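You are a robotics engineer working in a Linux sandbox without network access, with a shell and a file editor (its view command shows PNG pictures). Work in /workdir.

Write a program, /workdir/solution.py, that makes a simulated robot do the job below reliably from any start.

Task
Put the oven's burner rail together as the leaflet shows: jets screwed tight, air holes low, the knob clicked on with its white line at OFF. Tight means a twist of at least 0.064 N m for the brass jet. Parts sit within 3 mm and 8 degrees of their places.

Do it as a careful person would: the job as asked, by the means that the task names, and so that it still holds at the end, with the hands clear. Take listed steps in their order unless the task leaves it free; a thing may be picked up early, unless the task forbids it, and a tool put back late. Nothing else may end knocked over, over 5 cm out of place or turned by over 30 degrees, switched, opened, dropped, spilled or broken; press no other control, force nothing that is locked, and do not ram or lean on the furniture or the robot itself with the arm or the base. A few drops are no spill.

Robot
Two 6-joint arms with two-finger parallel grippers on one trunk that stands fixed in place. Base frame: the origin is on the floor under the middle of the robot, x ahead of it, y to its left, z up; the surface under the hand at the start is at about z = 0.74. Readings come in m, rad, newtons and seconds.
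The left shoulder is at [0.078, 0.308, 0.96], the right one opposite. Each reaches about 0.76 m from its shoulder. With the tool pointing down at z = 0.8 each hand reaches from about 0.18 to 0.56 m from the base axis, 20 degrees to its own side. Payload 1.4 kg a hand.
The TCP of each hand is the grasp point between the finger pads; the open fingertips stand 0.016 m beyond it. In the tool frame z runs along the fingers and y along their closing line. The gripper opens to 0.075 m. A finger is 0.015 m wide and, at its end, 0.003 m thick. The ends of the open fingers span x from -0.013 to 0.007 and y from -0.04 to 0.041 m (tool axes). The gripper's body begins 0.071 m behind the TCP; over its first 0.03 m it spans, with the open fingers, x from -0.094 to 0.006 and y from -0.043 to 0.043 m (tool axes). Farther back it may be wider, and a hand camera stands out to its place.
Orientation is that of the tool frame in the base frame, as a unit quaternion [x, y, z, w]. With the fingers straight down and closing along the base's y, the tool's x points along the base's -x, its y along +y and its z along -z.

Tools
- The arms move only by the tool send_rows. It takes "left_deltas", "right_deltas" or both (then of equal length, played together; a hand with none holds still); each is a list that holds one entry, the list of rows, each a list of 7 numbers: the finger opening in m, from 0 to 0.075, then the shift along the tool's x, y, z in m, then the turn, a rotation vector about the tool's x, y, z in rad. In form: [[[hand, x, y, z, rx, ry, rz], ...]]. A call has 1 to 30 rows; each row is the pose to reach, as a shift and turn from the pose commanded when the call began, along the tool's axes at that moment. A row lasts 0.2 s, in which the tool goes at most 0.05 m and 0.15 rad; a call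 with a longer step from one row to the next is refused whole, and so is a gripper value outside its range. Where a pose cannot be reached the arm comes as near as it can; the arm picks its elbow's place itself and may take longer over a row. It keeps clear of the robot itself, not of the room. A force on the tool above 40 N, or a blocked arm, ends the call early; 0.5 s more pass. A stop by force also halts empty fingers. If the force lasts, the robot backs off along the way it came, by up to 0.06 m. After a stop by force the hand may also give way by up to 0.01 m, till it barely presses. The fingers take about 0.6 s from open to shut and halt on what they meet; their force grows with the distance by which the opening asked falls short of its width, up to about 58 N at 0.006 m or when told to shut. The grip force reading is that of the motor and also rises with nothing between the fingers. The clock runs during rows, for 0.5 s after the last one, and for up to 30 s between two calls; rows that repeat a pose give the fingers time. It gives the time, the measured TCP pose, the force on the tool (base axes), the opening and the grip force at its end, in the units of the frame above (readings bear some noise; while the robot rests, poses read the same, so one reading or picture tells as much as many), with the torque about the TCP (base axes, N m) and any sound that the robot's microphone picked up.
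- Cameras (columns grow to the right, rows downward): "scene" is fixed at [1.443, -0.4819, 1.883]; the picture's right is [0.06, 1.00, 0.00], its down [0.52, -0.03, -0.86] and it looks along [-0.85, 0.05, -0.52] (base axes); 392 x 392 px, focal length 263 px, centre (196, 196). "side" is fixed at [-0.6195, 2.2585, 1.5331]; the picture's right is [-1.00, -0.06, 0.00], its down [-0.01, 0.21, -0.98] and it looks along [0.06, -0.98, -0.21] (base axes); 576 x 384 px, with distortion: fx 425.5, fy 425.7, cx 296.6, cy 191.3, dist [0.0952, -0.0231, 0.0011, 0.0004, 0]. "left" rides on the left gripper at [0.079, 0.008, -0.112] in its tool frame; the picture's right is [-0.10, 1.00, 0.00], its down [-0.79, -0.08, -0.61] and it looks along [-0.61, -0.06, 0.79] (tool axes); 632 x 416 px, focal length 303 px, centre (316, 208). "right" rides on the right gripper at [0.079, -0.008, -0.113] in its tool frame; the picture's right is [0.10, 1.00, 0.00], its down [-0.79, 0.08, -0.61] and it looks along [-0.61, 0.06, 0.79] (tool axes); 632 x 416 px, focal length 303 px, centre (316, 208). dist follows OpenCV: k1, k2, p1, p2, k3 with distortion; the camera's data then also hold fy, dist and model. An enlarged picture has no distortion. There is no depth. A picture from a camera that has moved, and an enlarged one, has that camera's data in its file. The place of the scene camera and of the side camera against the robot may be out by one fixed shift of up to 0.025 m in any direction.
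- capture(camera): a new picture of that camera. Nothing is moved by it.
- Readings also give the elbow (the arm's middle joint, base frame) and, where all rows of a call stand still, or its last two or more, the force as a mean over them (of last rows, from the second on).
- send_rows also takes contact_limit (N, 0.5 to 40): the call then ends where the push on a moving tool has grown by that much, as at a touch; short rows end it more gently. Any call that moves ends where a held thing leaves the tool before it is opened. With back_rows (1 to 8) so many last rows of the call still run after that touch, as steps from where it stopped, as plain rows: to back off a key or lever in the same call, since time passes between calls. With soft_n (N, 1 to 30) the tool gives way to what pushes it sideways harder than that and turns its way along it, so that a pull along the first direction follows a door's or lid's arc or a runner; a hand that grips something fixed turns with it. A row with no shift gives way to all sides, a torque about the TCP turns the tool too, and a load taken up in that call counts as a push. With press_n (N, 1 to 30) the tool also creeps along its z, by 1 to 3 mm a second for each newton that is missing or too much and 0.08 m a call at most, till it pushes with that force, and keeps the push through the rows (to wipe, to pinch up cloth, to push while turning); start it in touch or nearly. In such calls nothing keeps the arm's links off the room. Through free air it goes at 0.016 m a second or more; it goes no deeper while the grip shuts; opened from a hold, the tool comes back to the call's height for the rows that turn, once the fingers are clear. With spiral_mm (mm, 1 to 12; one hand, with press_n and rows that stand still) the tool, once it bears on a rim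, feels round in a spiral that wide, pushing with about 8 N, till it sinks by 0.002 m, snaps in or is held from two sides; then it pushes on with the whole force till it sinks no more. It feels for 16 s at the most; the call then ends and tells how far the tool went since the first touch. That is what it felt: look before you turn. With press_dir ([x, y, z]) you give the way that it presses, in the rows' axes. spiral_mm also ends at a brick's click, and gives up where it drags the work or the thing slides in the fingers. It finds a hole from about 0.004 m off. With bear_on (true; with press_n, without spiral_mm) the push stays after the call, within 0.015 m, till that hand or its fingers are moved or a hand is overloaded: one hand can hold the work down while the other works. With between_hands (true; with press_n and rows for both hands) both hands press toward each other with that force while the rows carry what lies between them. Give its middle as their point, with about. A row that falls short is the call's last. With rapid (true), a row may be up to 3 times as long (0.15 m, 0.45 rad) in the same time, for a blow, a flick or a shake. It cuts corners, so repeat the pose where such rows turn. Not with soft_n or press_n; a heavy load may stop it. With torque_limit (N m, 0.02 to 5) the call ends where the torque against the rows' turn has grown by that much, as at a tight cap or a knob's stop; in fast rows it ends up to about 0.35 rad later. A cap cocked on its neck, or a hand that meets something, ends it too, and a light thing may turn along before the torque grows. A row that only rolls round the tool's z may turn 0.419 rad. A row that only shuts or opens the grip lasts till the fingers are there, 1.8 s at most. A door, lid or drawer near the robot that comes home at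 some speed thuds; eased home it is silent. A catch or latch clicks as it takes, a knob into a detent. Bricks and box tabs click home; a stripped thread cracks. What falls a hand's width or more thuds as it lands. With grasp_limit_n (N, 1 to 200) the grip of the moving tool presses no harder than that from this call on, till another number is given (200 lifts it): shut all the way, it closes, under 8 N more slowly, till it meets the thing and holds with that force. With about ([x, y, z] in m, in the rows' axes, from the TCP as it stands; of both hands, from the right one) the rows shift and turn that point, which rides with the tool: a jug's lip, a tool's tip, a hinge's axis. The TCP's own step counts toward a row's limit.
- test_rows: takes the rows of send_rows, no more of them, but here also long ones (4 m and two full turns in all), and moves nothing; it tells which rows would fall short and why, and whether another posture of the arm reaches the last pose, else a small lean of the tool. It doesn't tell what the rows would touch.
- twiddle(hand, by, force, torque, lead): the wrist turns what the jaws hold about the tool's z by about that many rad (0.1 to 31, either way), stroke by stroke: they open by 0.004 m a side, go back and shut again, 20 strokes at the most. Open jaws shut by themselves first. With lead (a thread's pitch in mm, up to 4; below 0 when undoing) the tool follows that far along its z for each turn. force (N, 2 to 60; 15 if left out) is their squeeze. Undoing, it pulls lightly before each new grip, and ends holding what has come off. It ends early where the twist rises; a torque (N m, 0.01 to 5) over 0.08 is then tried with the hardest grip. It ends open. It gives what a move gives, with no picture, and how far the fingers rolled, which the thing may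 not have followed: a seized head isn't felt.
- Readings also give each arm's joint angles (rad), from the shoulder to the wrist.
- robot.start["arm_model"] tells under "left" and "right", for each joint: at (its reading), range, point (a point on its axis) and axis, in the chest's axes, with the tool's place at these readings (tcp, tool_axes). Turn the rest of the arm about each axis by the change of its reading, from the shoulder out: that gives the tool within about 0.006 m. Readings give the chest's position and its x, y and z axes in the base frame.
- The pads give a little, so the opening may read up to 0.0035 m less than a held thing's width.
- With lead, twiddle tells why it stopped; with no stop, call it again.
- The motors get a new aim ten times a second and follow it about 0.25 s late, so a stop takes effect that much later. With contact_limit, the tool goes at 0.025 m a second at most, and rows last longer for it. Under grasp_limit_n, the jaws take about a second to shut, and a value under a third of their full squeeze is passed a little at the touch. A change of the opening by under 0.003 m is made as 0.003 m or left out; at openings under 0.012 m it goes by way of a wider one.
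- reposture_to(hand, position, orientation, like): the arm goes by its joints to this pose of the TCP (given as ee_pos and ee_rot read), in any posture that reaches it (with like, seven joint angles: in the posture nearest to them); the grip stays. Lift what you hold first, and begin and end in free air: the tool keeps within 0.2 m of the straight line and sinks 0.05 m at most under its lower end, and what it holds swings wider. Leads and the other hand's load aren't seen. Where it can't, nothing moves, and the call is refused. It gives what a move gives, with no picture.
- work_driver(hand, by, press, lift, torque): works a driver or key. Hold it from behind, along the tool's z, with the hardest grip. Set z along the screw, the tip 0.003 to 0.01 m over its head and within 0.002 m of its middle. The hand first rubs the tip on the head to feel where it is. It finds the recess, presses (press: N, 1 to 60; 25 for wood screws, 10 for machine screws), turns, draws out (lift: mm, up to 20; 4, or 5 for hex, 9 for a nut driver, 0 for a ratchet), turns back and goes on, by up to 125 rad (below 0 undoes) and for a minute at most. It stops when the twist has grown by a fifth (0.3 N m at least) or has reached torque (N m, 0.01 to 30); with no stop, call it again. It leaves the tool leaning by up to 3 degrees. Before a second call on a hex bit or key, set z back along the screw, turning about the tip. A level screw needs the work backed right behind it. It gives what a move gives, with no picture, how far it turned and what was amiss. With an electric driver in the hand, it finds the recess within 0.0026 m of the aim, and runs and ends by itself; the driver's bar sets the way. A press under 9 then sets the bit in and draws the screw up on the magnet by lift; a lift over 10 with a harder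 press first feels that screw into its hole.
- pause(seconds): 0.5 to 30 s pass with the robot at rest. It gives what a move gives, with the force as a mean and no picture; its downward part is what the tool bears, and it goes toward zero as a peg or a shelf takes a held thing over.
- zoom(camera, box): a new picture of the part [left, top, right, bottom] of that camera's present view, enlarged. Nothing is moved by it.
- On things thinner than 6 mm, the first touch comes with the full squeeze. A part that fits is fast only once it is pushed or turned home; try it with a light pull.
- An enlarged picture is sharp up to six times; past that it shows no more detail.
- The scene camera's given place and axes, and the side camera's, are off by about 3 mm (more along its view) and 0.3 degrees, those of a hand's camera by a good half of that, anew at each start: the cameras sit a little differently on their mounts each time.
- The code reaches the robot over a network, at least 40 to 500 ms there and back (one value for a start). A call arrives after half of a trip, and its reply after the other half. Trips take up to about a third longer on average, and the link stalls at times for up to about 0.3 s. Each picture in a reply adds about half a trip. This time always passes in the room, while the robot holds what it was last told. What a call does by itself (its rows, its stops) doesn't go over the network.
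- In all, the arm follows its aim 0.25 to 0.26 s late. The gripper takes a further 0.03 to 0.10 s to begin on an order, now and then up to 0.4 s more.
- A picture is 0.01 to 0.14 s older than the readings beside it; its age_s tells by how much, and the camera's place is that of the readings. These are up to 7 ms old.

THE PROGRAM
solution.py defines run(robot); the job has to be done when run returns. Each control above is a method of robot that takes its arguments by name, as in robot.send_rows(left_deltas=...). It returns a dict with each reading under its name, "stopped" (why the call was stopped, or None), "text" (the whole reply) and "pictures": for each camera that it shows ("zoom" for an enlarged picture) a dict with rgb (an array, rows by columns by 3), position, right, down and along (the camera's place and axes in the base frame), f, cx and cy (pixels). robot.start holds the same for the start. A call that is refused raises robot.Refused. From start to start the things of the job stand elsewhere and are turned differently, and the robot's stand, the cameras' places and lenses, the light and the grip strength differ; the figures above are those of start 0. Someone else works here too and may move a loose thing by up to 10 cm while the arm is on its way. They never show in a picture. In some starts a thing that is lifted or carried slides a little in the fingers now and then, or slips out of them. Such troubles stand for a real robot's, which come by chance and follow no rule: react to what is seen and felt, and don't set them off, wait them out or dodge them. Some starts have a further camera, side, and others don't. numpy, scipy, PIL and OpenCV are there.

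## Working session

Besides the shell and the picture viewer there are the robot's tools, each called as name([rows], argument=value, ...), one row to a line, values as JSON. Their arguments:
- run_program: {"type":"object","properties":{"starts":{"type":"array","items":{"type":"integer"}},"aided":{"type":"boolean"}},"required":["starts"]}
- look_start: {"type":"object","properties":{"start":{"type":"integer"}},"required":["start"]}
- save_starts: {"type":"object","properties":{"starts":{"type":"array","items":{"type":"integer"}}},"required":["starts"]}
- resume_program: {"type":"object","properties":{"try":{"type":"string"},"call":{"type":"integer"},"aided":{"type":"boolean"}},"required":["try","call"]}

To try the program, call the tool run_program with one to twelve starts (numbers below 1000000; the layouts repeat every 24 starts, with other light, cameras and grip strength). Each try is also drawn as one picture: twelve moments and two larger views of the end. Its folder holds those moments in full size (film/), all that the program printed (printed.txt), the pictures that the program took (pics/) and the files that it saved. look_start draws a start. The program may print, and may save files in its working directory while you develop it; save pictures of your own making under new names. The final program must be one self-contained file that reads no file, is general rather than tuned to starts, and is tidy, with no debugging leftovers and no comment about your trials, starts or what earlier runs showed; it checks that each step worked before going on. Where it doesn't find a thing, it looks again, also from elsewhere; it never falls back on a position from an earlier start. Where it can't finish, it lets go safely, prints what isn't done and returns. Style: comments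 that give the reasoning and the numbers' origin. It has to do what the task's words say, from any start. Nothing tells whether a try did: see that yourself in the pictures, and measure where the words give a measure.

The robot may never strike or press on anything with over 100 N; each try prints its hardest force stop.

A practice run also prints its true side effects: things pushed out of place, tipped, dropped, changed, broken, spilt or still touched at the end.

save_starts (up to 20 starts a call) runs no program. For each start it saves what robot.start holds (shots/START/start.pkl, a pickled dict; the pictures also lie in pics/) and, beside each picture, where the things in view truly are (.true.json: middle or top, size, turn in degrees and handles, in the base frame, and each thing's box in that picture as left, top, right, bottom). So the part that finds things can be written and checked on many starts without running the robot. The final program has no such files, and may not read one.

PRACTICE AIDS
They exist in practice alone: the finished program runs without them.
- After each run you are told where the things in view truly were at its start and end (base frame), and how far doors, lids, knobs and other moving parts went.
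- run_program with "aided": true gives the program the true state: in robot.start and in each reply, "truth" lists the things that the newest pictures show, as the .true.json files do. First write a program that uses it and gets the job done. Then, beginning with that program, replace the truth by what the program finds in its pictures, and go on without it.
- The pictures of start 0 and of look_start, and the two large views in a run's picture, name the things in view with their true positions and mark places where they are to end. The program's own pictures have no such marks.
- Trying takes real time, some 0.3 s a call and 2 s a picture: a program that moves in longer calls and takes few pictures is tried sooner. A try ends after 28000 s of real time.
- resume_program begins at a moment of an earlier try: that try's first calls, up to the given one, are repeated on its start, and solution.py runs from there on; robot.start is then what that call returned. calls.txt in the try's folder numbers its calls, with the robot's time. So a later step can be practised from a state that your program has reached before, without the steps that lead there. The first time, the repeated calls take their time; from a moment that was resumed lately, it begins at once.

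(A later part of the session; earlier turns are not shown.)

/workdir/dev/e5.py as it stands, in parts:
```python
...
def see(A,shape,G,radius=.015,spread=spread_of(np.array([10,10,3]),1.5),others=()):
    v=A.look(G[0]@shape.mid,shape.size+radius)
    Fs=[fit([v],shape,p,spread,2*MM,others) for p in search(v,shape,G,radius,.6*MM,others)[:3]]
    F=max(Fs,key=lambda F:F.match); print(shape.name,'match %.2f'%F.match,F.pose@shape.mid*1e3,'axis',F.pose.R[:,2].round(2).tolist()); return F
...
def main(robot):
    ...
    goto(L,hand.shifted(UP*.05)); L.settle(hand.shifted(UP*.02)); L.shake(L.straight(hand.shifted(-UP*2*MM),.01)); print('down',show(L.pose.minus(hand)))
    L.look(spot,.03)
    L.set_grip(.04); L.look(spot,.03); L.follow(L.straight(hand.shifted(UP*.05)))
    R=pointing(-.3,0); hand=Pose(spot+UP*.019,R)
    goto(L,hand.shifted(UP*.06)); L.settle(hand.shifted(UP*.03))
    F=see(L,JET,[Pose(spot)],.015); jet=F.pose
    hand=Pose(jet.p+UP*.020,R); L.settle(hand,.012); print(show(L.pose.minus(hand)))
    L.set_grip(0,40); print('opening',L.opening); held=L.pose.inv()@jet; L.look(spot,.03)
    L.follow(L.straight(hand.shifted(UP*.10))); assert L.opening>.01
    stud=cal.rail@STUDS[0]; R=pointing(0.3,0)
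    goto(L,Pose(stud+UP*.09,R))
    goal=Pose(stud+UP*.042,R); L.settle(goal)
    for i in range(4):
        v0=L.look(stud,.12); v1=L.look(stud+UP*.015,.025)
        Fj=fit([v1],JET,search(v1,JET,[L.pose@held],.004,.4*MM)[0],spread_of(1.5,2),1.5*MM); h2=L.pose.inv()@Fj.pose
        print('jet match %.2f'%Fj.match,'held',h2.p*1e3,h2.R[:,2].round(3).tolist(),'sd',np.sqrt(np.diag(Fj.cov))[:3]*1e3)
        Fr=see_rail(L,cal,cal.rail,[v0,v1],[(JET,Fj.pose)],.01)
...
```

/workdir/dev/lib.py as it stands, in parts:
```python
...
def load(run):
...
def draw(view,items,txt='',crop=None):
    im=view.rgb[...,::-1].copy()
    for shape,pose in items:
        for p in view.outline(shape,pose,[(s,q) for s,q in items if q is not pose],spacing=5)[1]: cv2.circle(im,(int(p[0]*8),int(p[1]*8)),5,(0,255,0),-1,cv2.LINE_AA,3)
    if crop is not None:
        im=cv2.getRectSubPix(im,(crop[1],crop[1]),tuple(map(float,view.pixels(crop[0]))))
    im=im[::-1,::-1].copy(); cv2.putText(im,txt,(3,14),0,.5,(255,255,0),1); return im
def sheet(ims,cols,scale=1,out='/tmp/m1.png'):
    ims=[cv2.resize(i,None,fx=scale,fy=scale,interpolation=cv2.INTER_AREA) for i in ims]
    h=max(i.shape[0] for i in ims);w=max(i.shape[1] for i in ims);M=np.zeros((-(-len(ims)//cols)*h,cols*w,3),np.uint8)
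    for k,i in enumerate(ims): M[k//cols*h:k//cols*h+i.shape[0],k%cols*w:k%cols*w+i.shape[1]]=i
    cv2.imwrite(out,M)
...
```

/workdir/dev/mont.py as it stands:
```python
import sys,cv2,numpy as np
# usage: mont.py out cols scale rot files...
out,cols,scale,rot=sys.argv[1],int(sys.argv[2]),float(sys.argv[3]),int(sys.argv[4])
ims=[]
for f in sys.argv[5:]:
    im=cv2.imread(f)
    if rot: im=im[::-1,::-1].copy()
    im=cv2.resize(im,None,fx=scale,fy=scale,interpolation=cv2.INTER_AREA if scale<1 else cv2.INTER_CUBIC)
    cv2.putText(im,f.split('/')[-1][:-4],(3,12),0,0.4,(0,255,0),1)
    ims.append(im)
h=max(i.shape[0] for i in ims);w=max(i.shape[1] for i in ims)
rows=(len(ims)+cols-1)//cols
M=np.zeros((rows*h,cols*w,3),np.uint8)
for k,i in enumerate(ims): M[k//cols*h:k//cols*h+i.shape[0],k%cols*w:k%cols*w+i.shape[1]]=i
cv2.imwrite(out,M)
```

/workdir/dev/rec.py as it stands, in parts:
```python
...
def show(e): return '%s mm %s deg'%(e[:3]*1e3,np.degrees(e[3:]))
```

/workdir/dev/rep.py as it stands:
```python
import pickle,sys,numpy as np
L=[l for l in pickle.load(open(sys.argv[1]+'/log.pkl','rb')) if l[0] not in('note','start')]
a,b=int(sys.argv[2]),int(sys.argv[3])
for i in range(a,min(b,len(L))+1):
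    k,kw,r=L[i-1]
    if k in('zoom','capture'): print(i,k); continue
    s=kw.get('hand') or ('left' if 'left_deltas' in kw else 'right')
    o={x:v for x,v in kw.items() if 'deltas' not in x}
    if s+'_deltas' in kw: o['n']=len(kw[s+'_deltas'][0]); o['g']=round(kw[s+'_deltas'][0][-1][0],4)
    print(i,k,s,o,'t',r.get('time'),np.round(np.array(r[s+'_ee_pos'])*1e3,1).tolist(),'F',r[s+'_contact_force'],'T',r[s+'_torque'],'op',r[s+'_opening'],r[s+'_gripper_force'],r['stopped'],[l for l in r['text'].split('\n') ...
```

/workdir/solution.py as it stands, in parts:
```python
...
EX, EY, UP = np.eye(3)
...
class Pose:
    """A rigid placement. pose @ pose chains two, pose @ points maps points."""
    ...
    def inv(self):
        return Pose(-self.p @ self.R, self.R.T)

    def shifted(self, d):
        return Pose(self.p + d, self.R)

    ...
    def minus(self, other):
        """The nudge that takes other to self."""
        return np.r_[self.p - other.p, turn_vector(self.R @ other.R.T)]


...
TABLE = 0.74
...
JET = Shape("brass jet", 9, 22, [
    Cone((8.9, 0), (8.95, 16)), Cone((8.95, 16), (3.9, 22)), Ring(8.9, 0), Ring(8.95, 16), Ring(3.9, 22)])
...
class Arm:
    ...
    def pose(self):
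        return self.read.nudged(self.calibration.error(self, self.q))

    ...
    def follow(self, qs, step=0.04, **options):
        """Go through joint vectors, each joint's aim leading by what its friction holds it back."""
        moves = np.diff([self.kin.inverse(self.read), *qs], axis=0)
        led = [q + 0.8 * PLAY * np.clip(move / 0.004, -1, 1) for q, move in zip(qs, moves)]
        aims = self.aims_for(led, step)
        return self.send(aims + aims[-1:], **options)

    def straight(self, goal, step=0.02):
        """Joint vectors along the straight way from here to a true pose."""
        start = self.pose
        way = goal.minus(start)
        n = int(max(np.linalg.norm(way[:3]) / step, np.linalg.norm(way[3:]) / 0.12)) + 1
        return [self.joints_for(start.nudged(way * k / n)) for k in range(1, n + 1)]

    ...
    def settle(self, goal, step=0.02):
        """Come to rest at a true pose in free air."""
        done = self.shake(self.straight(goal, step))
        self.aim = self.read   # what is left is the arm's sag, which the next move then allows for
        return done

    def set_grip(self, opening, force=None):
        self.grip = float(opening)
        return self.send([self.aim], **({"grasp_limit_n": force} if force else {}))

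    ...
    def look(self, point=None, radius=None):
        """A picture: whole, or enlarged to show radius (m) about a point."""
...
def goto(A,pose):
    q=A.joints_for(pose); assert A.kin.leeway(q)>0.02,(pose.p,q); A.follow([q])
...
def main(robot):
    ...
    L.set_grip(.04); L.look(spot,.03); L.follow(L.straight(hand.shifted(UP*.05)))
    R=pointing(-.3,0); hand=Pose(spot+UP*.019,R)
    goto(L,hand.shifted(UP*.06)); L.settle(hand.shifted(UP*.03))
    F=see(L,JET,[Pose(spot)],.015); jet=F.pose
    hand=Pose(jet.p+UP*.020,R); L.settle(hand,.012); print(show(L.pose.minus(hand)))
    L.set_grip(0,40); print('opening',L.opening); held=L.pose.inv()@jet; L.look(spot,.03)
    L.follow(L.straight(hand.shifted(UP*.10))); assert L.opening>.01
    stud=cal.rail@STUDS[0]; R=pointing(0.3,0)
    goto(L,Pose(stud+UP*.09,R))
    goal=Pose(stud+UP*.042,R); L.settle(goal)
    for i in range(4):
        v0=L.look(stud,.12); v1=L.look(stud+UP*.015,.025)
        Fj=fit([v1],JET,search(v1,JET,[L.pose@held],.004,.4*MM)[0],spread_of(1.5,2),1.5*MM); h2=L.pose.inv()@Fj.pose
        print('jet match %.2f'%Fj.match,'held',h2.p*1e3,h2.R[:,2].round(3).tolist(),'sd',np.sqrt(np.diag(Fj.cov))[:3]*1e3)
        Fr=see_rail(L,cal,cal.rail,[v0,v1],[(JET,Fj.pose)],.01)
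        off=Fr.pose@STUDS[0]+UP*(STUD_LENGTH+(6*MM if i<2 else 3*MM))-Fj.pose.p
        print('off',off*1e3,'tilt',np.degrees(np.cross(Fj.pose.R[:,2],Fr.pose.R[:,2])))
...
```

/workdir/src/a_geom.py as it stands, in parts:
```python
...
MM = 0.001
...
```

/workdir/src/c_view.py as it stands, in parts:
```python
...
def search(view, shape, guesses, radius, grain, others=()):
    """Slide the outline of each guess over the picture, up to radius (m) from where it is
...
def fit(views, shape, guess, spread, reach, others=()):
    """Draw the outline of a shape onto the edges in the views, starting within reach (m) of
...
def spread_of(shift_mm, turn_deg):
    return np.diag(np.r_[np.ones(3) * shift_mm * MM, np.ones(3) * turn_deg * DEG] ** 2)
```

```bash
cd /workdir && python3 dev/rep.py runs/013_start11 28 32; ls runs/013_start11/pics runs/013_start11/film; python3 dev/mont.py /tmp/m1.png 2 1 1 $(ls runs/013_start11/pics/*zoom*.png | tail -1)
```

```text
28 send_rows left {'n': 17, 'g': 0.04} t 59.9 [364.8, 408.7, 764.0] F [2.7, -0.9, -0.7] T [0.01, -0.02, -0.02] op 0.04 0.1 None ["left joints allow a turn about the tool's z of: [1.396, -2.793]"]
29 send_rows left {'grasp_limit_n': 40, 'n': 1, 'g': 0.0} t 62.7 [364.7, 408.8, 764.0] F [1.6, 0.1, 0.4] T [0.0, 0.05, 0.03] op 0.0167 33.9 None ["left joints allow a turn about the tool's z of: [1.396, -2.793]"]
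30 zoom
31 send_rows left {'n': 6, 'g': 0.0} t 65.4 [366.1, 408.5, 866.9] F [-0.6, 0.3, -2.4] T [0.0, -0.05, -0.01] op 0.0 7.6 stopped in row 6 (left hand): the held thing left the tool; the commanded pose is now the measured one ["left joints allow a turn about the tool's z of: [1.571, -2.793]", 'stopped in row 6 (left hand): the held thing left the tool; the commanded pose is now the measured one']
runs/013_start11/film:
00_0s.png
01_7s.png
02_13s.png
03_19s.png
04_27s.png
05_35s.png
06_35s.png
07_43s.png
08_51s.png
09_60s.png
10_65s.png
11_66s.png

runs/013_start11/pics:
039_zoom.json
039_zoom.png
```

View /tmp/m1.png

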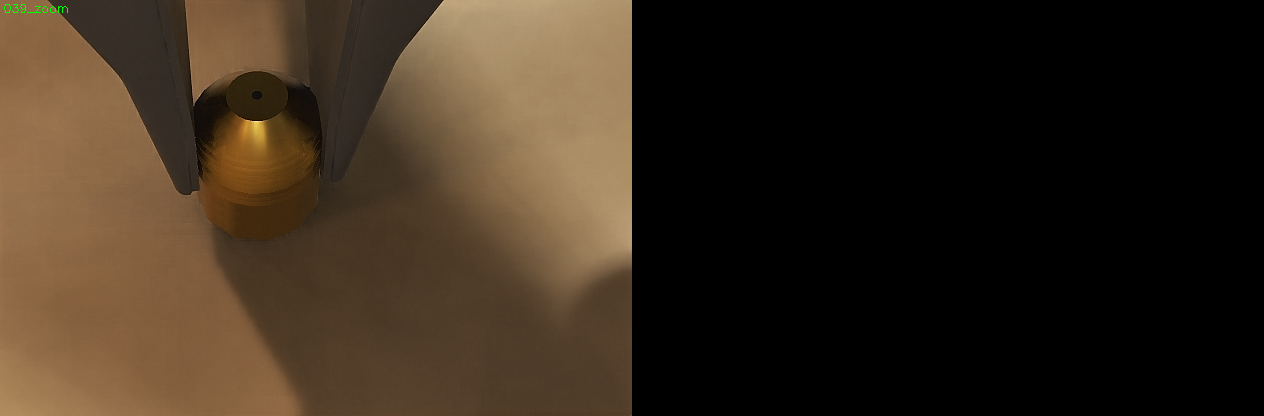

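```bash
cd /workdir && python3 - <<'E'
s=open('/workdir/dev/e5.py').read()
s=s.replace("""; assert L.opening>.01""","""
    while L.opening<.01:
        L.grip=.04; spot=np.array([.374,.411,TABLE]); L.settle(Pose(spot+UP*.05,R))
        F=see(L,JET,[Pose(spot)],.015); jet=F.pose
        hand=Pose(jet.p+UP*.020,R); L.settle(hand,.012); print(show(L.pose.minus(hand)))
        L.set_grip(0,20); print('opening',L.opening); held=L.pose.inv()@jet
        L.follow(L.straight(hand.shifted(UP*.10))); assert L.opening>.01""")
open('/workdir/dev/e5.py','w').write(s)
E
echo "013_start11 31" > replay.txt; cat src/[a-d]_*.py dev/rec.py dev/e5.py > solution.py; tail -5 runs/013_start11/calls.txt
```

```text
27 55.5 s zoom
28 59.9 s send_rows
29 62.7 s send_rows
30 63.0 s zoom
31 65.4 s send_rows
```

resume_program(try="013_start11", call=31, aided=true)

```text
start 11: the program crashed; ended at 81 s after 5 calls; force stops 0; side effects: none; picture: runs/014_start11/film.png
truly, at the start (base frame, m): burner rail middle [0.429, 0.154, 0.763], turned -88.0 degrees; long mixer tube middle [0.29, 0.354, 0.777], turned 4.0 degrees; large burner head middle [0.258, 0.023, 0.753], turned 173.0 degrees; short mixer tube middle [0.279, 0.194, 0.765], turned -139.0 degrees; small burner head middle [0.275, -0.088, 0.753], turned -24.0 degrees; long mixer tube middle [0.535, 0.191, 0.777], turned -39.0 degrees; large burner head middle [0.416, -0.074, 0.753], turned -104.0 degrees; brass jet middle [0.292, 0.411, 0.749], turned 71.0 degrees; brass jet middle [0.285, 0.301, 0.749], turned 137.0 degrees; brass jet middle [0.278, 0.146, 0.749], turned -69.0 degrees; gas knob middle [0.308, 0.094, 0.753], turned -80.0 degrees; leaflet middle [0.667, 0.202, 0.873], turned -90.0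 degrees; grill bar middle [0.315, 0.605, 0.75], turned -90.0 degrees
truly, at the end (base frame, m): burner rail middle [0.429, 0.154, 0.763], turned -88.0 degrees; long mixer tube middle [0.29, 0.354, 0.777], turned 1.0 degrees; large burner head middle [0.258, 0.023, 0.753], turned 173.0 degrees; short mixer tube middle [0.279, 0.194, 0.765], turned -139.0 degrees; small burner head middle [0.275, -0.088, 0.753], turned -24.0 degrees; long mixer tube middle [0.535, 0.191, 0.777], turned -39.0 degrees; large burner head middle [0.416, -0.074, 0.753], turned -104.0 degrees; brass jet middle [0.379, 0.428, 0.749], turned 163.0 degrees; brass jet middle [0.285, 0.301, 0.749], turned 137.0 degrees; brass jet middle [0.278, 0.146, 0.749], turned -69.0 degrees; gas knob middle [0.308, 0.094, 0.753], turned -80.0 degrees; grill bar middle [0.315, 0.605, 0.75], turned -90.0 degrees; coal grate middle [0.511, 0.605, 0.751], turned -90.0 degrees; grill bar middle [0.315, 0.655, 0.75], turned -90.0 degrees; grill bar middle [0.315, 0.705, 0.75], turned -90.0 degrees; leaflet middle [0.667, 0.202, 0.873], turned -90.0 degrees
rail match 0.80 n 301 off [1.6 3.1 1.1] mm [ 1.  -0.5  0.1] deg sd [0.2 0.1 0.4]
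rail match 0.81 n 226 off [-1.8  1.9 -1.3] mm [-0.4  1.2  0.4] deg sd [0.4 0.5 0.5]
rail match 0.87 n 327 off [ 1.  -0.1  0.1] mm [-0.1  0.3 -0.3] deg sd [0.1 0.1 0.3]
brass jet match 0.77 [291.2 409.1 751.1] axis [0.33, 0.94, 0.01]
heading 70.43869917242435
40 -0.5602319453533955 -0.5602290098956426
-30 0.5692127032567154 0.3989904380183833
-35 0.4739169928739049 0.31677392067881427
[-3.  -2.3 -0.6] mm [-0.3  0.5 -0. ] deg
brass jet match 0.81 [290.4 407.  751. ] axis [0.33, 0.94, -0.0]
[-0.3  0.1 -0.4] mm [ 0.   0.1 -0. ] deg
opening 0.017
opening 0.017
brass jet match 0.76 [294.4 412.  800.6] axis [0.32, 0.95, 0.0]
in hand [ 0.3  0.9 -0.4] mm [ 0.   0.7 -0. ] deg
place az 75.0 lean 15.72670461118531
down [4.1 5.7 5.3] mm [ 2.1 -1.  -0.2] deg
brass jet match 0.73 [365.  405.  752.1] axis [-0.0, -0.0, 1.0]
[1.3 0.3 0.8] mm [-0.1 -0.2 -0. ] deg
opening 0.0167
--- live from call 31
brass jet match 0.79 [366.4 405.9 752.2] axis [0.0, 0.0, 1.0]
[ 0.   0.6 -0.1] mm [-0.1 -0.   0.1] deg
opening 0.017
Traceback (most recent call last):
  File "solution.py", line 628, in run
    try: main(robot)
         ~~~~^^^^^^^
  File "solution.py", line 674, in main
    L.follow(L.straight(hand.shifted(UP*.10))); assert L.opening>.01
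                                                       ^^^^^^^^^^^^^
AssertionError
```

```bash
cd /workdir && python3 dev/rep.py runs/014_start11 32 38; python3 dev/mont.py /tmp/m1.png 2 1 1 $(ls runs/014_start11/pics/*zoom*.png | tail -1)
```

```text
32 send_rows left {'n': 19, 'g': 0.04} t 70.4 [374.0, 415.9, 797.6] F [-0.2, 0.4, -0.2] T [0.03, 0.03, -0.04] op 0.0397 0.2 None ["left joints allow a turn about the tool's z of: [1.396, -2.793]", 'heard: thud']
33 zoom
34 send_rows left {'n': 19, 'g': 0.04} t 75.5 [364.9, 409.8, 763.2] F [0.4, 0.6, -1.1] T [-0.01, -0.02, 0.06] op 0.0397 0.1 None ["left joints allow a turn about the tool's z of: [1.571, -2.793]"]
35 send_rows left {'grasp_limit_n': 20, 'n': 1, 'g': 0.0} t 78.6 [365.0, 409.9, 763.2] F [2.5, 1.3, -0.4] T [0.01, -0.02, 0.06] op 0.017 16.3 None ["left joints allow a turn about the tool's z of: [1.571, -2.793]"]
36 send_rows left {'n': 7, 'g': 0.0} t 80.5 [367.3, 409.9, 843.3] F [0.3, 0.5, -2.0] T [0.0, -0.07, -0.02] op 0.0 5.6 stopped in row 5 (left hand): the held thing left the tool; the commanded pose is now the measured one ["left joints allow a turn about the tool's z of: [1.571, -2.793]", 'stopped in row 5 (left hand): the held thing left the tool; the commanded pose is now the measured one']
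```

View /tmp/m1.png

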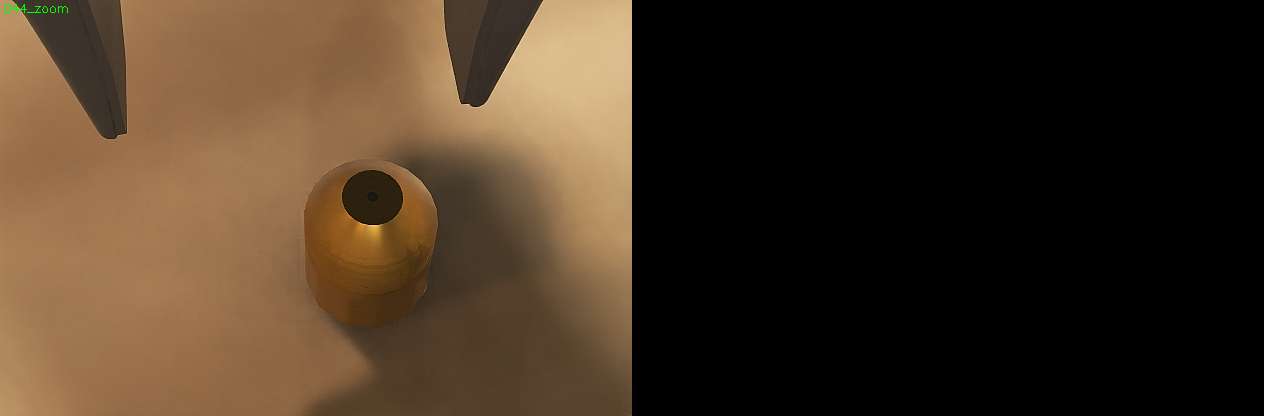

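```bash
cd /workdir && cp dev/e5.py dev/e6.py && python3 - <<'E'
s=open('/workdir/dev/e6.py').read()
s=s.replace("""        L.follow(L.straight(hand.shifted(UP*.10))); assert L.opening>.01""","""        for h in (.01,.02,.02,.04,.06,.08,.10,.12):
            L.follow(L.straight(hand.shifted(UP*h))); L.look(L.pose.p,.02); print(h,L.opening,L.reply['left_gripper_force'],L.reply['stopped'])
            if L.opening<.01: break
        return""")
open('/workdir/dev/e6.py','w').write(s)
E
echo "014_start11 35" > replay.txt; cat src/[a-d]_*.py dev/rec.py dev/e6.py > solution.py
```

```text
(no output)
```

resume_program(try="014_start11", call=35)

```text
start 11: the program ran to its end; ended at 94 s after 16 calls; force stops 0; side effects: ob jet0 is still touched; picture: runs/015_start11/film.png
truly, at the start (base frame, m): burner rail middle [0.429, 0.154, 0.763], turned -88.0 degrees; long mixer tube middle [0.29, 0.354, 0.777], turned 4.0 degrees; large burner head middle [0.258, 0.023, 0.753], turned 173.0 degrees; short mixer tube middle [0.279, 0.194, 0.765], turned -139.0 degrees; small burner head middle [0.275, -0.088, 0.753], turned -24.0 degrees; long mixer tube middle [0.535, 0.191, 0.777], turned -39.0 degrees; large burner head middle [0.416, -0.074, 0.753], turned -104.0 degrees; brass jet middle [0.292, 0.411, 0.749], turned 71.0 degrees; brass jet middle [0.285, 0.301, 0.749], turned 137.0 degrees; brass jet middle [0.278, 0.146, 0.749], turned -69.0 degrees; gas knob middle [0.308, 0.094, 0.753], turned -80.0 degrees; leaflet middle [0.667, 0.202, 0.873], turned -90.0 degrees; grill bar middle [0.315, 0.605, 0.75], turned -90.0 degrees
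truly, at the end (base frame, m): burner rail middle [0.429, 0.154, 0.763], turned -88.0 degrees; long mixer tube middle [0.29, 0.354, 0.777], turned 1.0 degrees; large burner head middle [0.258, 0.023, 0.753], turned 173.0 degrees; short mixer tube middle [0.279, 0.194, 0.765], turned -139.0 degrees; small burner head middle [0.275, -0.088, 0.753], turned -24.0 degrees; long mixer tube middle [0.535, 0.191, 0.777], turned -39.0 degrees; large burner head middle [0.416, -0.074, 0.753], turned -104.0 degrees; brass jet middle [0.367, 0.405, 0.872], turned -121.0 degrees; brass jet middle [0.285, 0.301, 0.749], turned 137.0 degrees; brass jet middle [0.278, 0.146, 0.749], turned -69.0 degrees; gas knob middle [0.308, 0.094, 0.753], turned -80.0 degrees; grill bar middle [0.315, 0.605, 0.75], turned -90.0 degrees; grill bar middle [0.315, 0.655, 0.75], turned -90.0 degrees; coal grate middle [0.511, 0.605, 0.751], turned -90.0 degrees; grill bar middle [0.315, 0.705, 0.75], turned -90.0 degrees; leaflet middle [0.667, 0.202, 0.873], turned -90.0 degrees
rail match 0.80 n 301 off [1.6 3.1 1.1] mm [ 1.  -0.5  0.1] deg sd [0.2 0.1 0.4]
rail match 0.81 n 226 off [-1.8  1.9 -1.3] mm [-0.4  1.2  0.4] deg sd [0.4 0.5 0.5]
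rail match 0.87 n 327 off [ 1.  -0.1  0.1] mm [-0.1  0.3 -0.3] deg sd [0.1 0.1 0.3]
brass jet match 0.77 [291.2 409.1 751.1] axis [0.33, 0.94, 0.01]
heading 70.43869917242435
40 -0.5602319453533955 -0.5602290098956426
-30 0.5692127032567154 0.3989904380183833
-35 0.4739169928739049 0.31677392067881427
[-3.  -2.3 -0.6] mm [-0.3  0.5 -0. ] deg
brass jet match 0.81 [290.4 407.  751. ] axis [0.33, 0.94, -0.0]
[-0.3  0.1 -0.4] mm [ 0.   0.1 -0. ] deg
opening 0.017
opening 0.017
brass jet match 0.76 [294.4 412.  800.6] axis [0.32, 0.95, 0.0]
in hand [ 0.3  0.9 -0.4] mm [ 0.   0.7 -0. ] deg
place az 75.0 lean 15.72670461118531
down [4.1 5.7 5.3] mm [ 2.1 -1.  -0.2] deg
brass jet match 0.73 [365.  405.  752.1] axis [-0.0, -0.0, 1.0]
[1.3 0.3 0.8] mm [-0.1 -0.2 -0. ] deg
opening 0.0167
brass jet match 0.79 [366.4 405.9 752.2] axis [0.0, 0.0, 1.0]
[ 0.   0.6 -0.1] mm [-0.1 -0.   0.1] deg
--- live from call 35
opening 0.017
0.01 0.0172 17.0 None
0.02 0.0172 17.0 None
0.02 0.0172 16.9 None
0.04 0.0172 17.3 None
0.06 0.0172 16.6 None
0.08 0.0172 16.8 None
0.1 0.0172 17.1 None
0.12 0.0172 17.1 None
```

```bash
cd /workdir && python3 dev/mont.py /tmp/m1.png 4 .5 1 $(ls runs/015_start11/pics/*zoom*.png)
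```

```text
(no output)
```

View /tmp/m1.png

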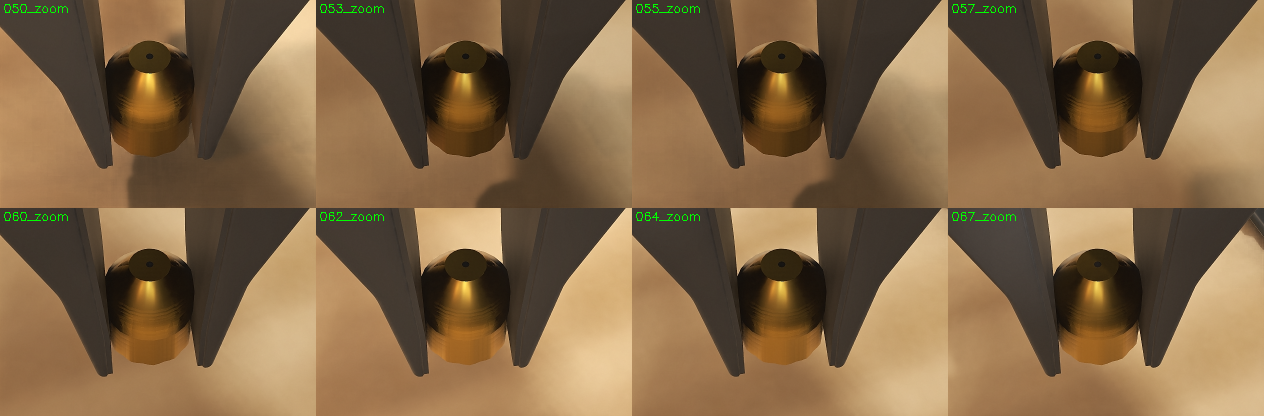

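```bash
cd /workdir && python3 - <<'E'
s=open('/workdir/dev/e6.py').read()
s=s.replace("""            if L.opening<.01: break
        return""","""            if L.opening<.01: return""")
s=s.replace("""    goto(L,Pose(stud+UP*.09,R))""","""    L.follow(L.straight(Pose(stud+UP*.09,R))); assert L.opening>.01""")
open('/workdir/dev/e6.py','w').write(s)
E
echo "015_start11 51" > replay.txt; cat src/[a-d]_*.py dev/rec.py dev/e6.py > solution.py; tail -1 runs/015_start11/calls.txt
```

```text
51 94.0 s zoom
```

resume_program(try="015_start11", call=51)

```text
start 11: the program ran to its end; ended at 158 s after 19 calls; force stops 0; side effects: none; picture: runs/016_start11/film.png
truly, at the start (base frame, m): burner rail middle [0.429, 0.154, 0.763], turned -88.0 degrees; long mixer tube middle [0.29, 0.354, 0.777], turned 4.0 degrees; large burner head middle [0.258, 0.023, 0.753], turned 173.0 degrees; short mixer tube middle [0.279, 0.194, 0.765], turned -139.0 degrees; small burner head middle [0.275, -0.088, 0.753], turned -24.0 degrees; long mixer tube middle [0.535, 0.191, 0.777], turned -39.0 degrees; large burner head middle [0.416, -0.074, 0.753], turned -104.0 degrees; brass jet middle [0.292, 0.411, 0.749], turned 71.0 degrees; brass jet middle [0.285, 0.301, 0.749], turned 137.0 degrees; brass jet middle [0.278, 0.146, 0.749], turned -69.0 degrees; gas knob middle [0.308, 0.094, 0.753], turned -80.0 degrees; leaflet middle [0.667, 0.202, 0.873], turned -90.0 degrees; grill bar middle [0.315, 0.605, 0.75], turned -90.0 degrees
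truly, at the end (base frame, m): burner rail middle [0.429, 0.154, 0.763], turned -88.0 degrees; long mixer tube middle [0.29, 0.354, 0.777], turned 1.0 degrees; large burner head middle [0.258, 0.023, 0.753], turned 173.0 degrees; short mixer tube middle [0.279, 0.194, 0.765], turned -139.0 degrees; small burner head middle [0.275, -0.088, 0.753], turned -24.0 degrees; long mixer tube middle [0.535, 0.191, 0.777], turned -39.0 degrees; large burner head middle [0.416, -0.074, 0.753], turned -104.0 degrees; brass jet middle [0.532, 0.27, 0.749], turned -153.0 degrees; brass jet middle [0.285, 0.301, 0.749], turned 137.0 degrees; brass jet middle [0.278, 0.146, 0.749], turned -69.0 degrees; gas knob middle [0.308, 0.094, 0.753], turned -80.0 degrees; leaflet middle [0.667, 0.202, 0.873], turned -90.0 degrees; coal grate middle [0.511, 0.605, 0.751], turned -90.0 degrees; grill bar middle [0.315, 0.605, 0.75], turned -90.0 degrees; grill bar middle [0.315, 0.655, 0.75], turned -90.0 degrees
rail match 0.80 n 301 off [1.6 3.1 1.1] mm [ 1.  -0.5  0.1] deg sd [0.2 0.1 0.4]
rail match 0.81 n 226 off [-1.8  1.9 -1.3] mm [-0.4  1.2  0.4] deg sd [0.4 0.5 0.5]
rail match 0.87 n 327 off [ 1.  -0.1  0.1] mm [-0.1  0.3 -0.3] deg sd [0.1 0.1 0.3]
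brass jet match 0.77 [291.2 409.1 751.1] axis [0.33, 0.94, 0.01]
heading 70.43869917242435
40 -0.5602319453533955 -0.5602290098956426
-30 0.5692127032567154 0.3989904380183833
-35 0.4739169928739049 0.31677392067881427
[-3.  -2.3 -0.6] mm [-0.3  0.5 -0. ] deg
brass jet match 0.81 [290.4 407.  751. ] axis [0.33, 0.94, -0.0]
[-0.3  0.1 -0.4] mm [ 0.   0.1 -0. ] deg
opening 0.017
opening 0.017
brass jet match 0.76 [294.4 412.  800.6] axis [0.32, 0.95, 0.0]
in hand [ 0.3  0.9 -0.4] mm [ 0.   0.7 -0. ] deg
place az 75.0 lean 15.72670461118531
down [4.1 5.7 5.3] mm [ 2.1 -1.  -0.2] deg
brass jet match 0.73 [365.  405.  752.1] axis [-0.0, -0.0, 1.0]
[1.3 0.3 0.8] mm [-0.1 -0.2 -0. ] deg
opening 0.0167
brass jet match 0.79 [366.4 405.9 752.2] axis [0.0, 0.0, 1.0]
[ 0.   0.6 -0.1] mm [-0.1 -0.   0.1] deg
opening 0.017
0.01 0.0172 17.0 None
0.02 0.0172 17.0 None
0.02 0.0172 16.9 None
0.04 0.0172 17.3 None
0.06 0.0172 16.6 None
0.08 0.0172 16.8 None
0.1 0.0172 17.1 None
--- live from call 51
0.12 0.0172 17.1 None
jet match 0.32 held [ 5.   0.9 20.1] [-0.015, 0.006, -1.0] sd [0.5 0.2 0.8]
rail match 0.79 n 460 off [-1.7  0.7  1.4] mm [-0.5  0.3  0.1] deg sd [0.1 0.1 0.3]
off [10.6  3.9  1.7] tilt [ 0.3 -1.8  0. ]
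jet match 0.34 held [ 5.2  1.5 19.9] [-0.017, 0.019, -1.0] sd [0.5 0.2 0.8]
rail match 0.90 n 523 off [-2.  -0.4  0.8] mm [-0.1  0.5  0. ] deg sd [0.1 0.1 0.2]
off [-2.3 -1.8 -1.1] tilt [ 1.7 -0.  -0. ]
jet match 0.38 held [-1.4  1.3 19.8] [-0.019, 0.009, -1.0] sd [0.5 0.2 0.8]
rail match 0.89 n 493 off [-1.3  0.7  1. ] mm [-0.2  0.3  0.2] deg sd [0.1 0.1 0.2]
off [-4.1 -0.6 -0.6] tilt [ 0.7 -1.5  0. ]
jet match 0.33 held [ 4.4  1.6 20.1] [0.002, 0.018, -1.0] sd [0.6 0.2 0.9]
rail match 0.84 n 433 off [-1.4 -0.   1.2] mm [-0.4  0.2 -0. ] deg sd [0.1 0.1 0.3]
off [ 5.6  1.1 -1. ] tilt [ 0.8  0.4 -0. ]
CALL 64
after push [ 7.4 -0.  -6.1] mm [-0.  -0.5 -0.1] deg [ 1.9  0.9 -0.2]
['time: 154.5', 'fingers rolled: 0.611', 'strokes: 1', 'stopped: the grip shut on nothing'] [ 6.6  3.  -7. ] mm [ -0.1  -0.1 -57.1] deg
['time: 157.3', 'fingers rolled: 0.0', 'strokes: 0', 'stopped: the jaws are shut, and hold nothing'] [ 6.5  3.  -7.1] mm [ -0.1  -0.1 -57.1] deg
```

```bash
cd /workdir && python3 dev/mont.py /tmp/m1.png 4 .55 1 $(ls runs/016_start11/pics/*zoom*.png); python3 dev/rep.py runs/016_start11 52 70 | cut -c1-200
```

```text
52 send_rows left {'n': 11, 'g': 0.0} t 97.9 [453.1, 236.5, 865.7] F [-7.0, 1.5, -1.1] T [-0.01, -0.06, -0.04] op 0.0172 16.9 None ["left joints allow a turn about the tool's z of: [2.618, -1.571]"]
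53 send_rows left {'n': 17, 'g': 0.0} t 102.1 [451.0, 237.0, 813.7] F [-1.1, 0.2, -1.2] T [0.05, 0.01, 0.0] op 0.0172 16.7 None ["left joints allow a turn about the tool's z of: [2.618, -1.571]"]
54 zoom
55 zoom
56 send_rows left {'n': 13, 'g': 0.0} t 106.9 [463.7, 240.8, 816.3] F [-3.8, 1.0, -0.4] T [0.0, -0.05, -0.01] op 0.0172 16.4 None ["left joints allow a turn about the tool's z of: [2.618, -1.571]"]
57 zoom
58 zoom
59 send_rows left {'n': 13, 'g': 0.0} t 111.7 [459.8, 239.1, 812.9] F [-0.2, 0.2, -1.3] T [0.07, -0.01, 0.04] op 0.0172 17.2 None ["left joints allow a turn about the tool's z of: [2.618, -1.571]"]
60 zoom
61 zoom
62 send_rows left {'n': 13, 'g': 0.0} t 116.4 [455.6, 238.1, 813.4] F [2.0, -0.3, 0.4] T [0.03, 0.01, -0.03] op 0.0172 16.8 None ["left joints allow a turn about the tool's z of: [2.618, -1.571]"]
63 zoom
64 zoom
65 send_rows left {'n': 19, 'g': 0.0} t 122.3 [463.0, 238.1, 807.3] F [1.9, 0.9, -0.2] T [-0.02, 0.03, -0.01] op 0.0172 16.9 None ["left joints allow a turn about the tool's z of: [2.618, -1.571]"]
66 zoom
67 twiddle left {'hand': 'left', 'by': 6.3, 'force': 15, 'torque': 0.08, 'lead': 1.25} t 154.5 [462.0, 241.2, 807.2] F [0.5, -0.3, 0.3] T [0.0, 0.05, 0.0] op 0.0 0.1 the grip shut on nothing ['fingers
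68 zoom
69 twiddle left {'hand': 'left', 'by': 6.3, 'force': 15, 'torque': 0.08, 'lead': 1.25} t 157.3 [461.9, 241.2, 807.1] F [0.6, -0.7, 1.2] T [0.02, 0.06, 0.01] op 0.0 0.1 the jaws are shut, and hold noth
70 zoom
```

View /tmp/m1.png

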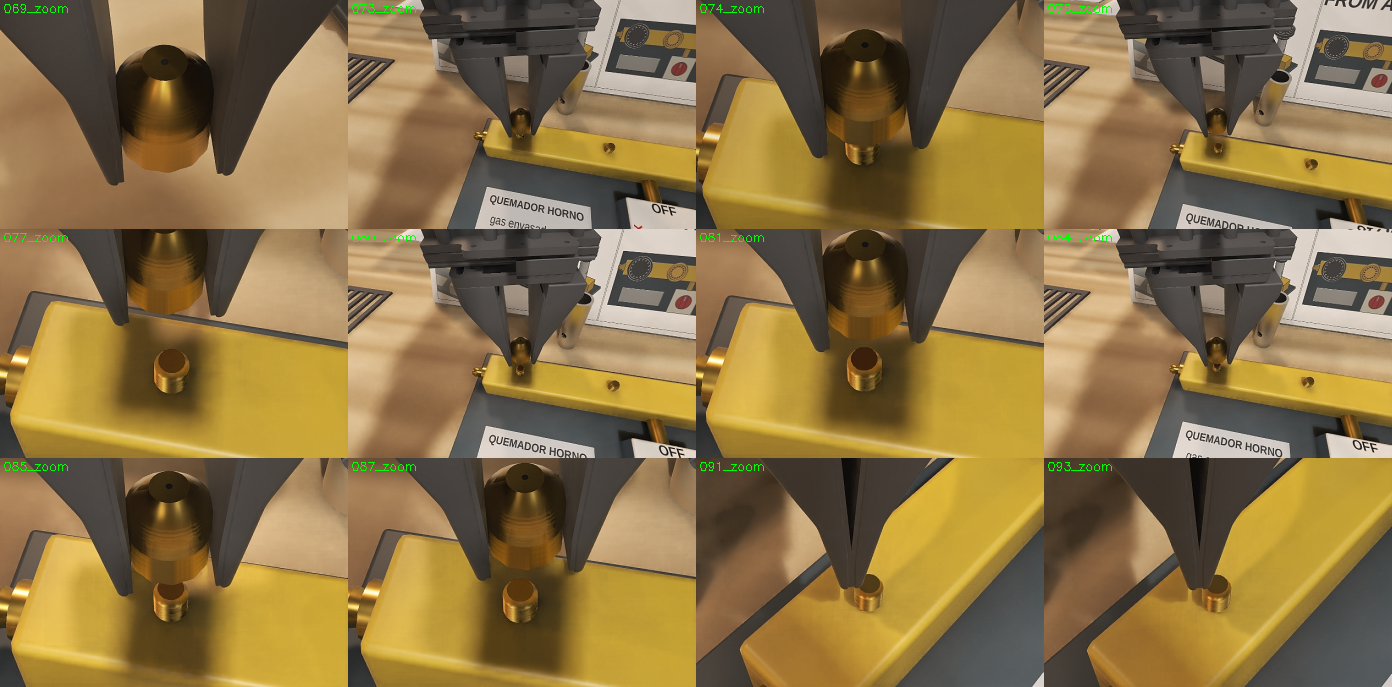

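```bash
cd /workdir && cat > dev/v1.py <<'E'
exec(open('dev/lib.py').read())
V,T=load('runs/016_start11')
V=[v for t,k,v in V]
ims=[]
for v in [V[-12],V[-10],V[-6],V[-4]]:
    g=v.hand@Pose([0,0,.020],np.diag([-1.,1,-1]))
    for rad in (.004,):
        p=search(v,JET,[g],rad,.4*MM)[0]
        F=fit([v],JET,p,spread_of(1.5,2),1.5*MM)
        F0=fit([v],JET,g,spread_of(1.5,2),2.5*MM)
        print(F.match,(v.hand.inv()@F.pose).p*1e3,F0.match,(v.hand.inv()@F0.pose).p*1e3)
        ims.append(draw(v,[(JET,F.pose)],'%.2f'%F.match,(g@JET.mid,400))); ims.append(draw(v,[(JET,F0.pose)],'%.2f'%F0.match,(g@JET.mid,400)))
sheet(ims,4,.9)
E
python3 dev/v1.py
```

```text
0.287286877281232 [-4.8 -4.8 19.7] 0.34450146668684734 [ 0.4  1.2 20.1]
0.27955615363181646 [-1.9 -0.5 20. ] 0.3030343821319967 [ 0.3  0.6 20.2]
0.3628793754597277 [-1.5 -0.4 20. ] 0.31518292275425364 [-0.6 -0.1 19.6]
0.3424470020079147 [ 4.8  1.5 20. ] 0.3529264654705806 [ 0. -0. 20.]
```

View /tmp/m1.png

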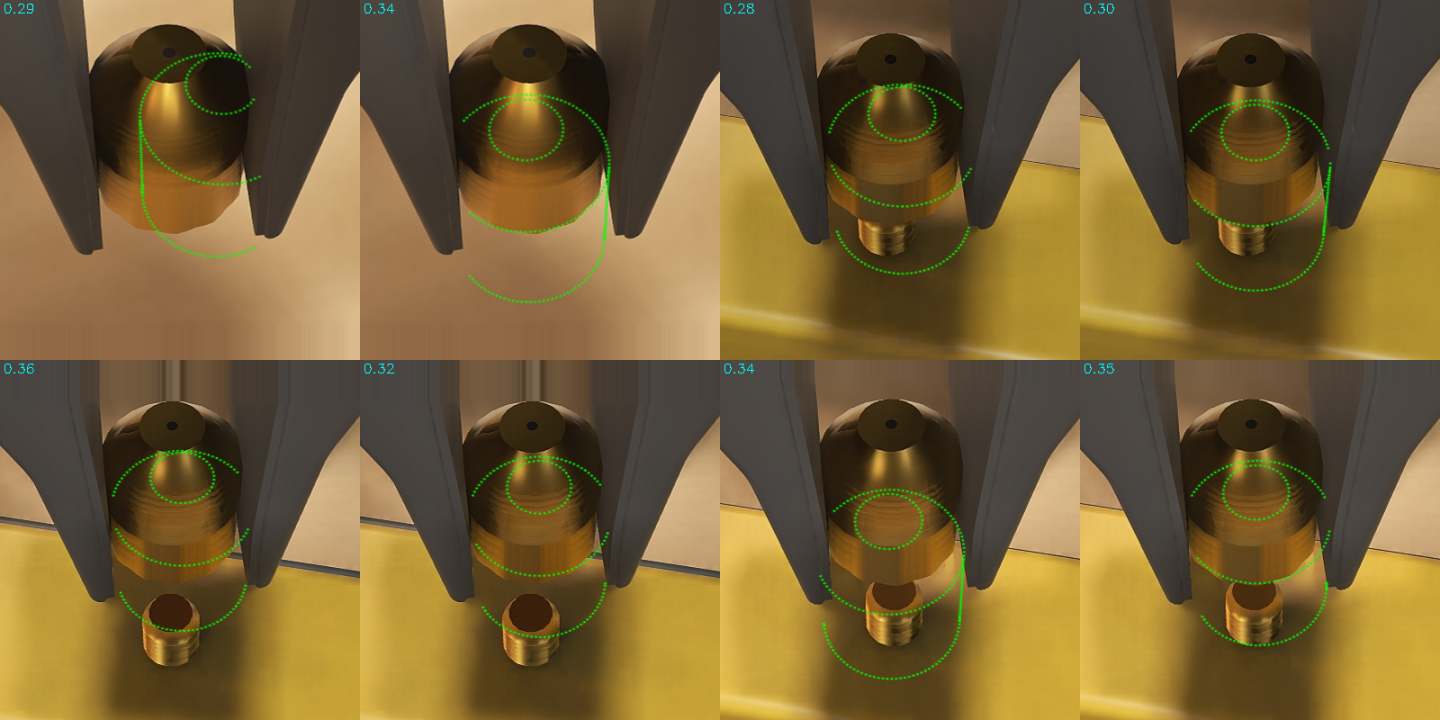

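```bash
cd /workdir && cat > dev/v1.py <<'E'
exec(open('dev/lib.py').read())
V,T=load('runs/016_start11')
V=[v for t,k,v in V]
ims=[]
for v in [V[-12],V[-10],V[-6],V[-4]]:
    g=v.hand@Pose([0,0,.020],np.diag([-1.,1,-1]))
    for sp in (3,8):
        p=search(v,JET,[g],.013,.5*MM)[0]
        F=fit([v],JET,p,spread_of(sp,3),1.5*MM)
        h=v.hand.inv()@F.pose
        print(F.match,h.p*1e3,np.degrees(h.R[:2,2]),np.sqrt(np.diag(F.cov))[:3]*1e3)
        ims.append(draw(v,[(JET,F.pose)],'%.2f'%F.match,(g@JET.mid,400)))
sheet(ims,4,.9)
E
python3 dev/v1.py
```

```text
0.7416305397813471 [-6.   0.7 15.5] [ 0.3 -0.2] [0.3 0.2 0.6]
0.7474474343189198 [-5.8  0.8 15.2] [ 0.4 -0.3] [0.3 0.2 0.6]
0.7457185762344848 [-6.7  0.7 15.6] [ 0.1 -0.8] [0.4 0.1 0.6]
0.7571604287881506 [-6.3  0.7 15. ] [ 0.5 -0.5] [0.4 0.1 0.6]
0.31696344823313577 [-7.2 -0.6 18.5] [-1.  -1.2] [0.6 0.3 1. ]
0.4136814212127704 [-4.  -0.6 13.1] [0.2 0.1] [0.6 0.3 0.9]
0.7645109663520053 [-6.5  0.7 15.7] [ 0.3 -0.8] [0.4 0.1 0.6]
0.780220643639554 [-6.1  0.7 15.1] [ 0.5 -0.7] [0.4 0.1 0.6]
```

View /tmp/m1.png

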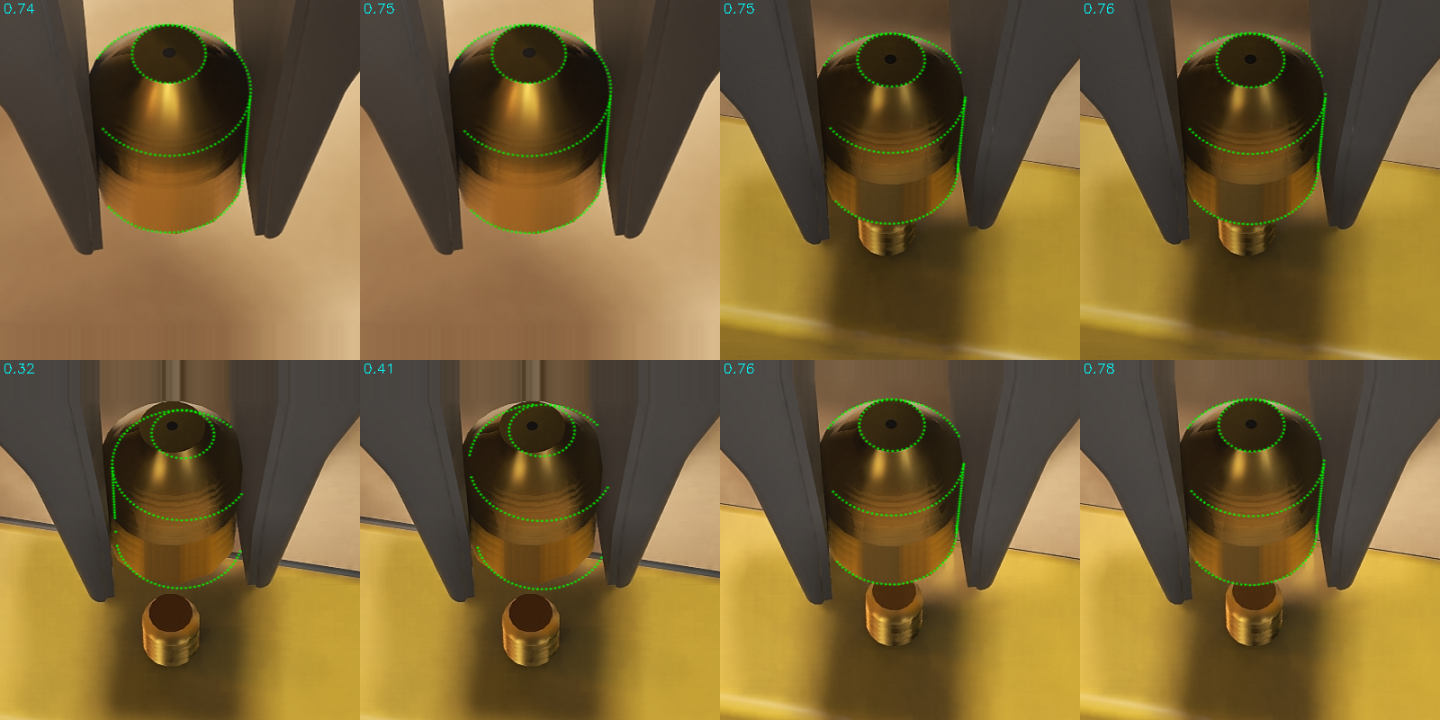

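```bash
cd /workdir && python3 dev/rep.py runs/015_start11 34 51 | grep send | cut -c1-120; cat > dev/v1.py <<'E'
exec(open('dev/lib.py').read())
for run,ks in (('013',[-1]),('015',[-8,-7,-1])):
  V,T=load('runs/%s_start11'%run)
  V=[v for t,k,v in V]
  for k in ks:
    v=V[k]
    g=v.hand@Pose([0,0,.020],np.diag([-1.,1,-1]))
    for sp in (8,):
        p=search(v,JET,[g],.013,.5*MM)[0]
        F=fit([v],JET,p,spread_of(sp,3),1.5*MM)
        F=fit([v],JET,F.pose,spread_of(sp,3),1.5*MM)
        h=v.hand.inv()@F.pose
        print(F.match,h.p*1e3,np.degrees(h.R[:2,2]),np.sqrt(np.diag(F.cov))[:3]*1e3)
E
python3 dev/v1.py
```

```text
34 send_rows left {'n': 19, 'g': 0.04} t 75.5 [364.9, 409.8, 763.2] F [0.4, 0.6, -1.1] T [-0.01, -0.02, 0.06] op 0.0397 
35 send_rows left {'grasp_limit_n': 20, 'n': 1, 'g': 0.0} t 78.6 [365.0, 409.9, 763.2] F [2.5, 1.3, -0.4] T [0.01, -0.02
36 send_rows left {'n': 2, 'g': 0.0} t 80.8 [361.3, 406.8, 767.6] F [0.9, 0.2, -3.5] T [0.01, -0.07, -0.01] op 0.0172 17
38 send_rows left {'n': 2, 'g': 0.0} t 82.5 [361.0, 407.9, 777.3] F [-0.4, -1.0, -2.1] T [0.06, -0.03, 0.02] op 0.0172 1
40 send_rows left {'n': 2, 'g': 0.0} t 84.2 [361.0, 407.4, 777.5] F [-0.1, -0.3, -2.7] T [-0.03, -0.02, 0.01] op 0.0172 
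42 send_rows left {'n': 3, 'g': 0.0} t 86.1 [362.1, 407.2, 799.0] F [0.6, 0.1, -2.2] T [0.06, -0.06, 0.0] op 0.0172 17.3
44 send_rows left {'n': 3, 'g': 0.0} t 88.0 [361.4, 407.9, 819.3] F [0.6, -0.7, -3.4] T [0.03, -0.01, 0.01] op 0.0172 16
46 send_rows left {'n': 3, 'g': 0.0} t 89.9 [361.0, 407.1, 838.9] F [-0.9, 0.0, -3.6] T [0.0, -0.05, 0.02] op 0.0172 16.
48 send_rows left {'n': 3, 'g': 0.0} t 91.8 [361.5, 407.8, 859.8] F [-0.4, 0.4, -3.3] T [0.03, -0.05, 0.01] op 0.0172 17
50 send_rows left {'n': 3, 'g': 0.0} t 93.7 [360.9, 407.2, 879.3] F [0.3, -0.6, -3.4] T [0.02, -0.04, 0.0] op 0.0172 17.
0.7162351262621998 [ 0.4  0.7 21.4] [-0.9  0. ] [0.4 0.2 0.8]
0.7323255155554294 [-5.2  0.6 15. ] [ 0.6 -0.6] [0.4 0.2 0.6]
0.7702629065747442 [-5.2  0.9 14.7] [ 0.6 -0.6] [0.4 0.2 0.6]
0.7474339533953233 [-5.8  0.8 15.1] [ 0.4 -0.3] [0.3 0.2 0.6]
```

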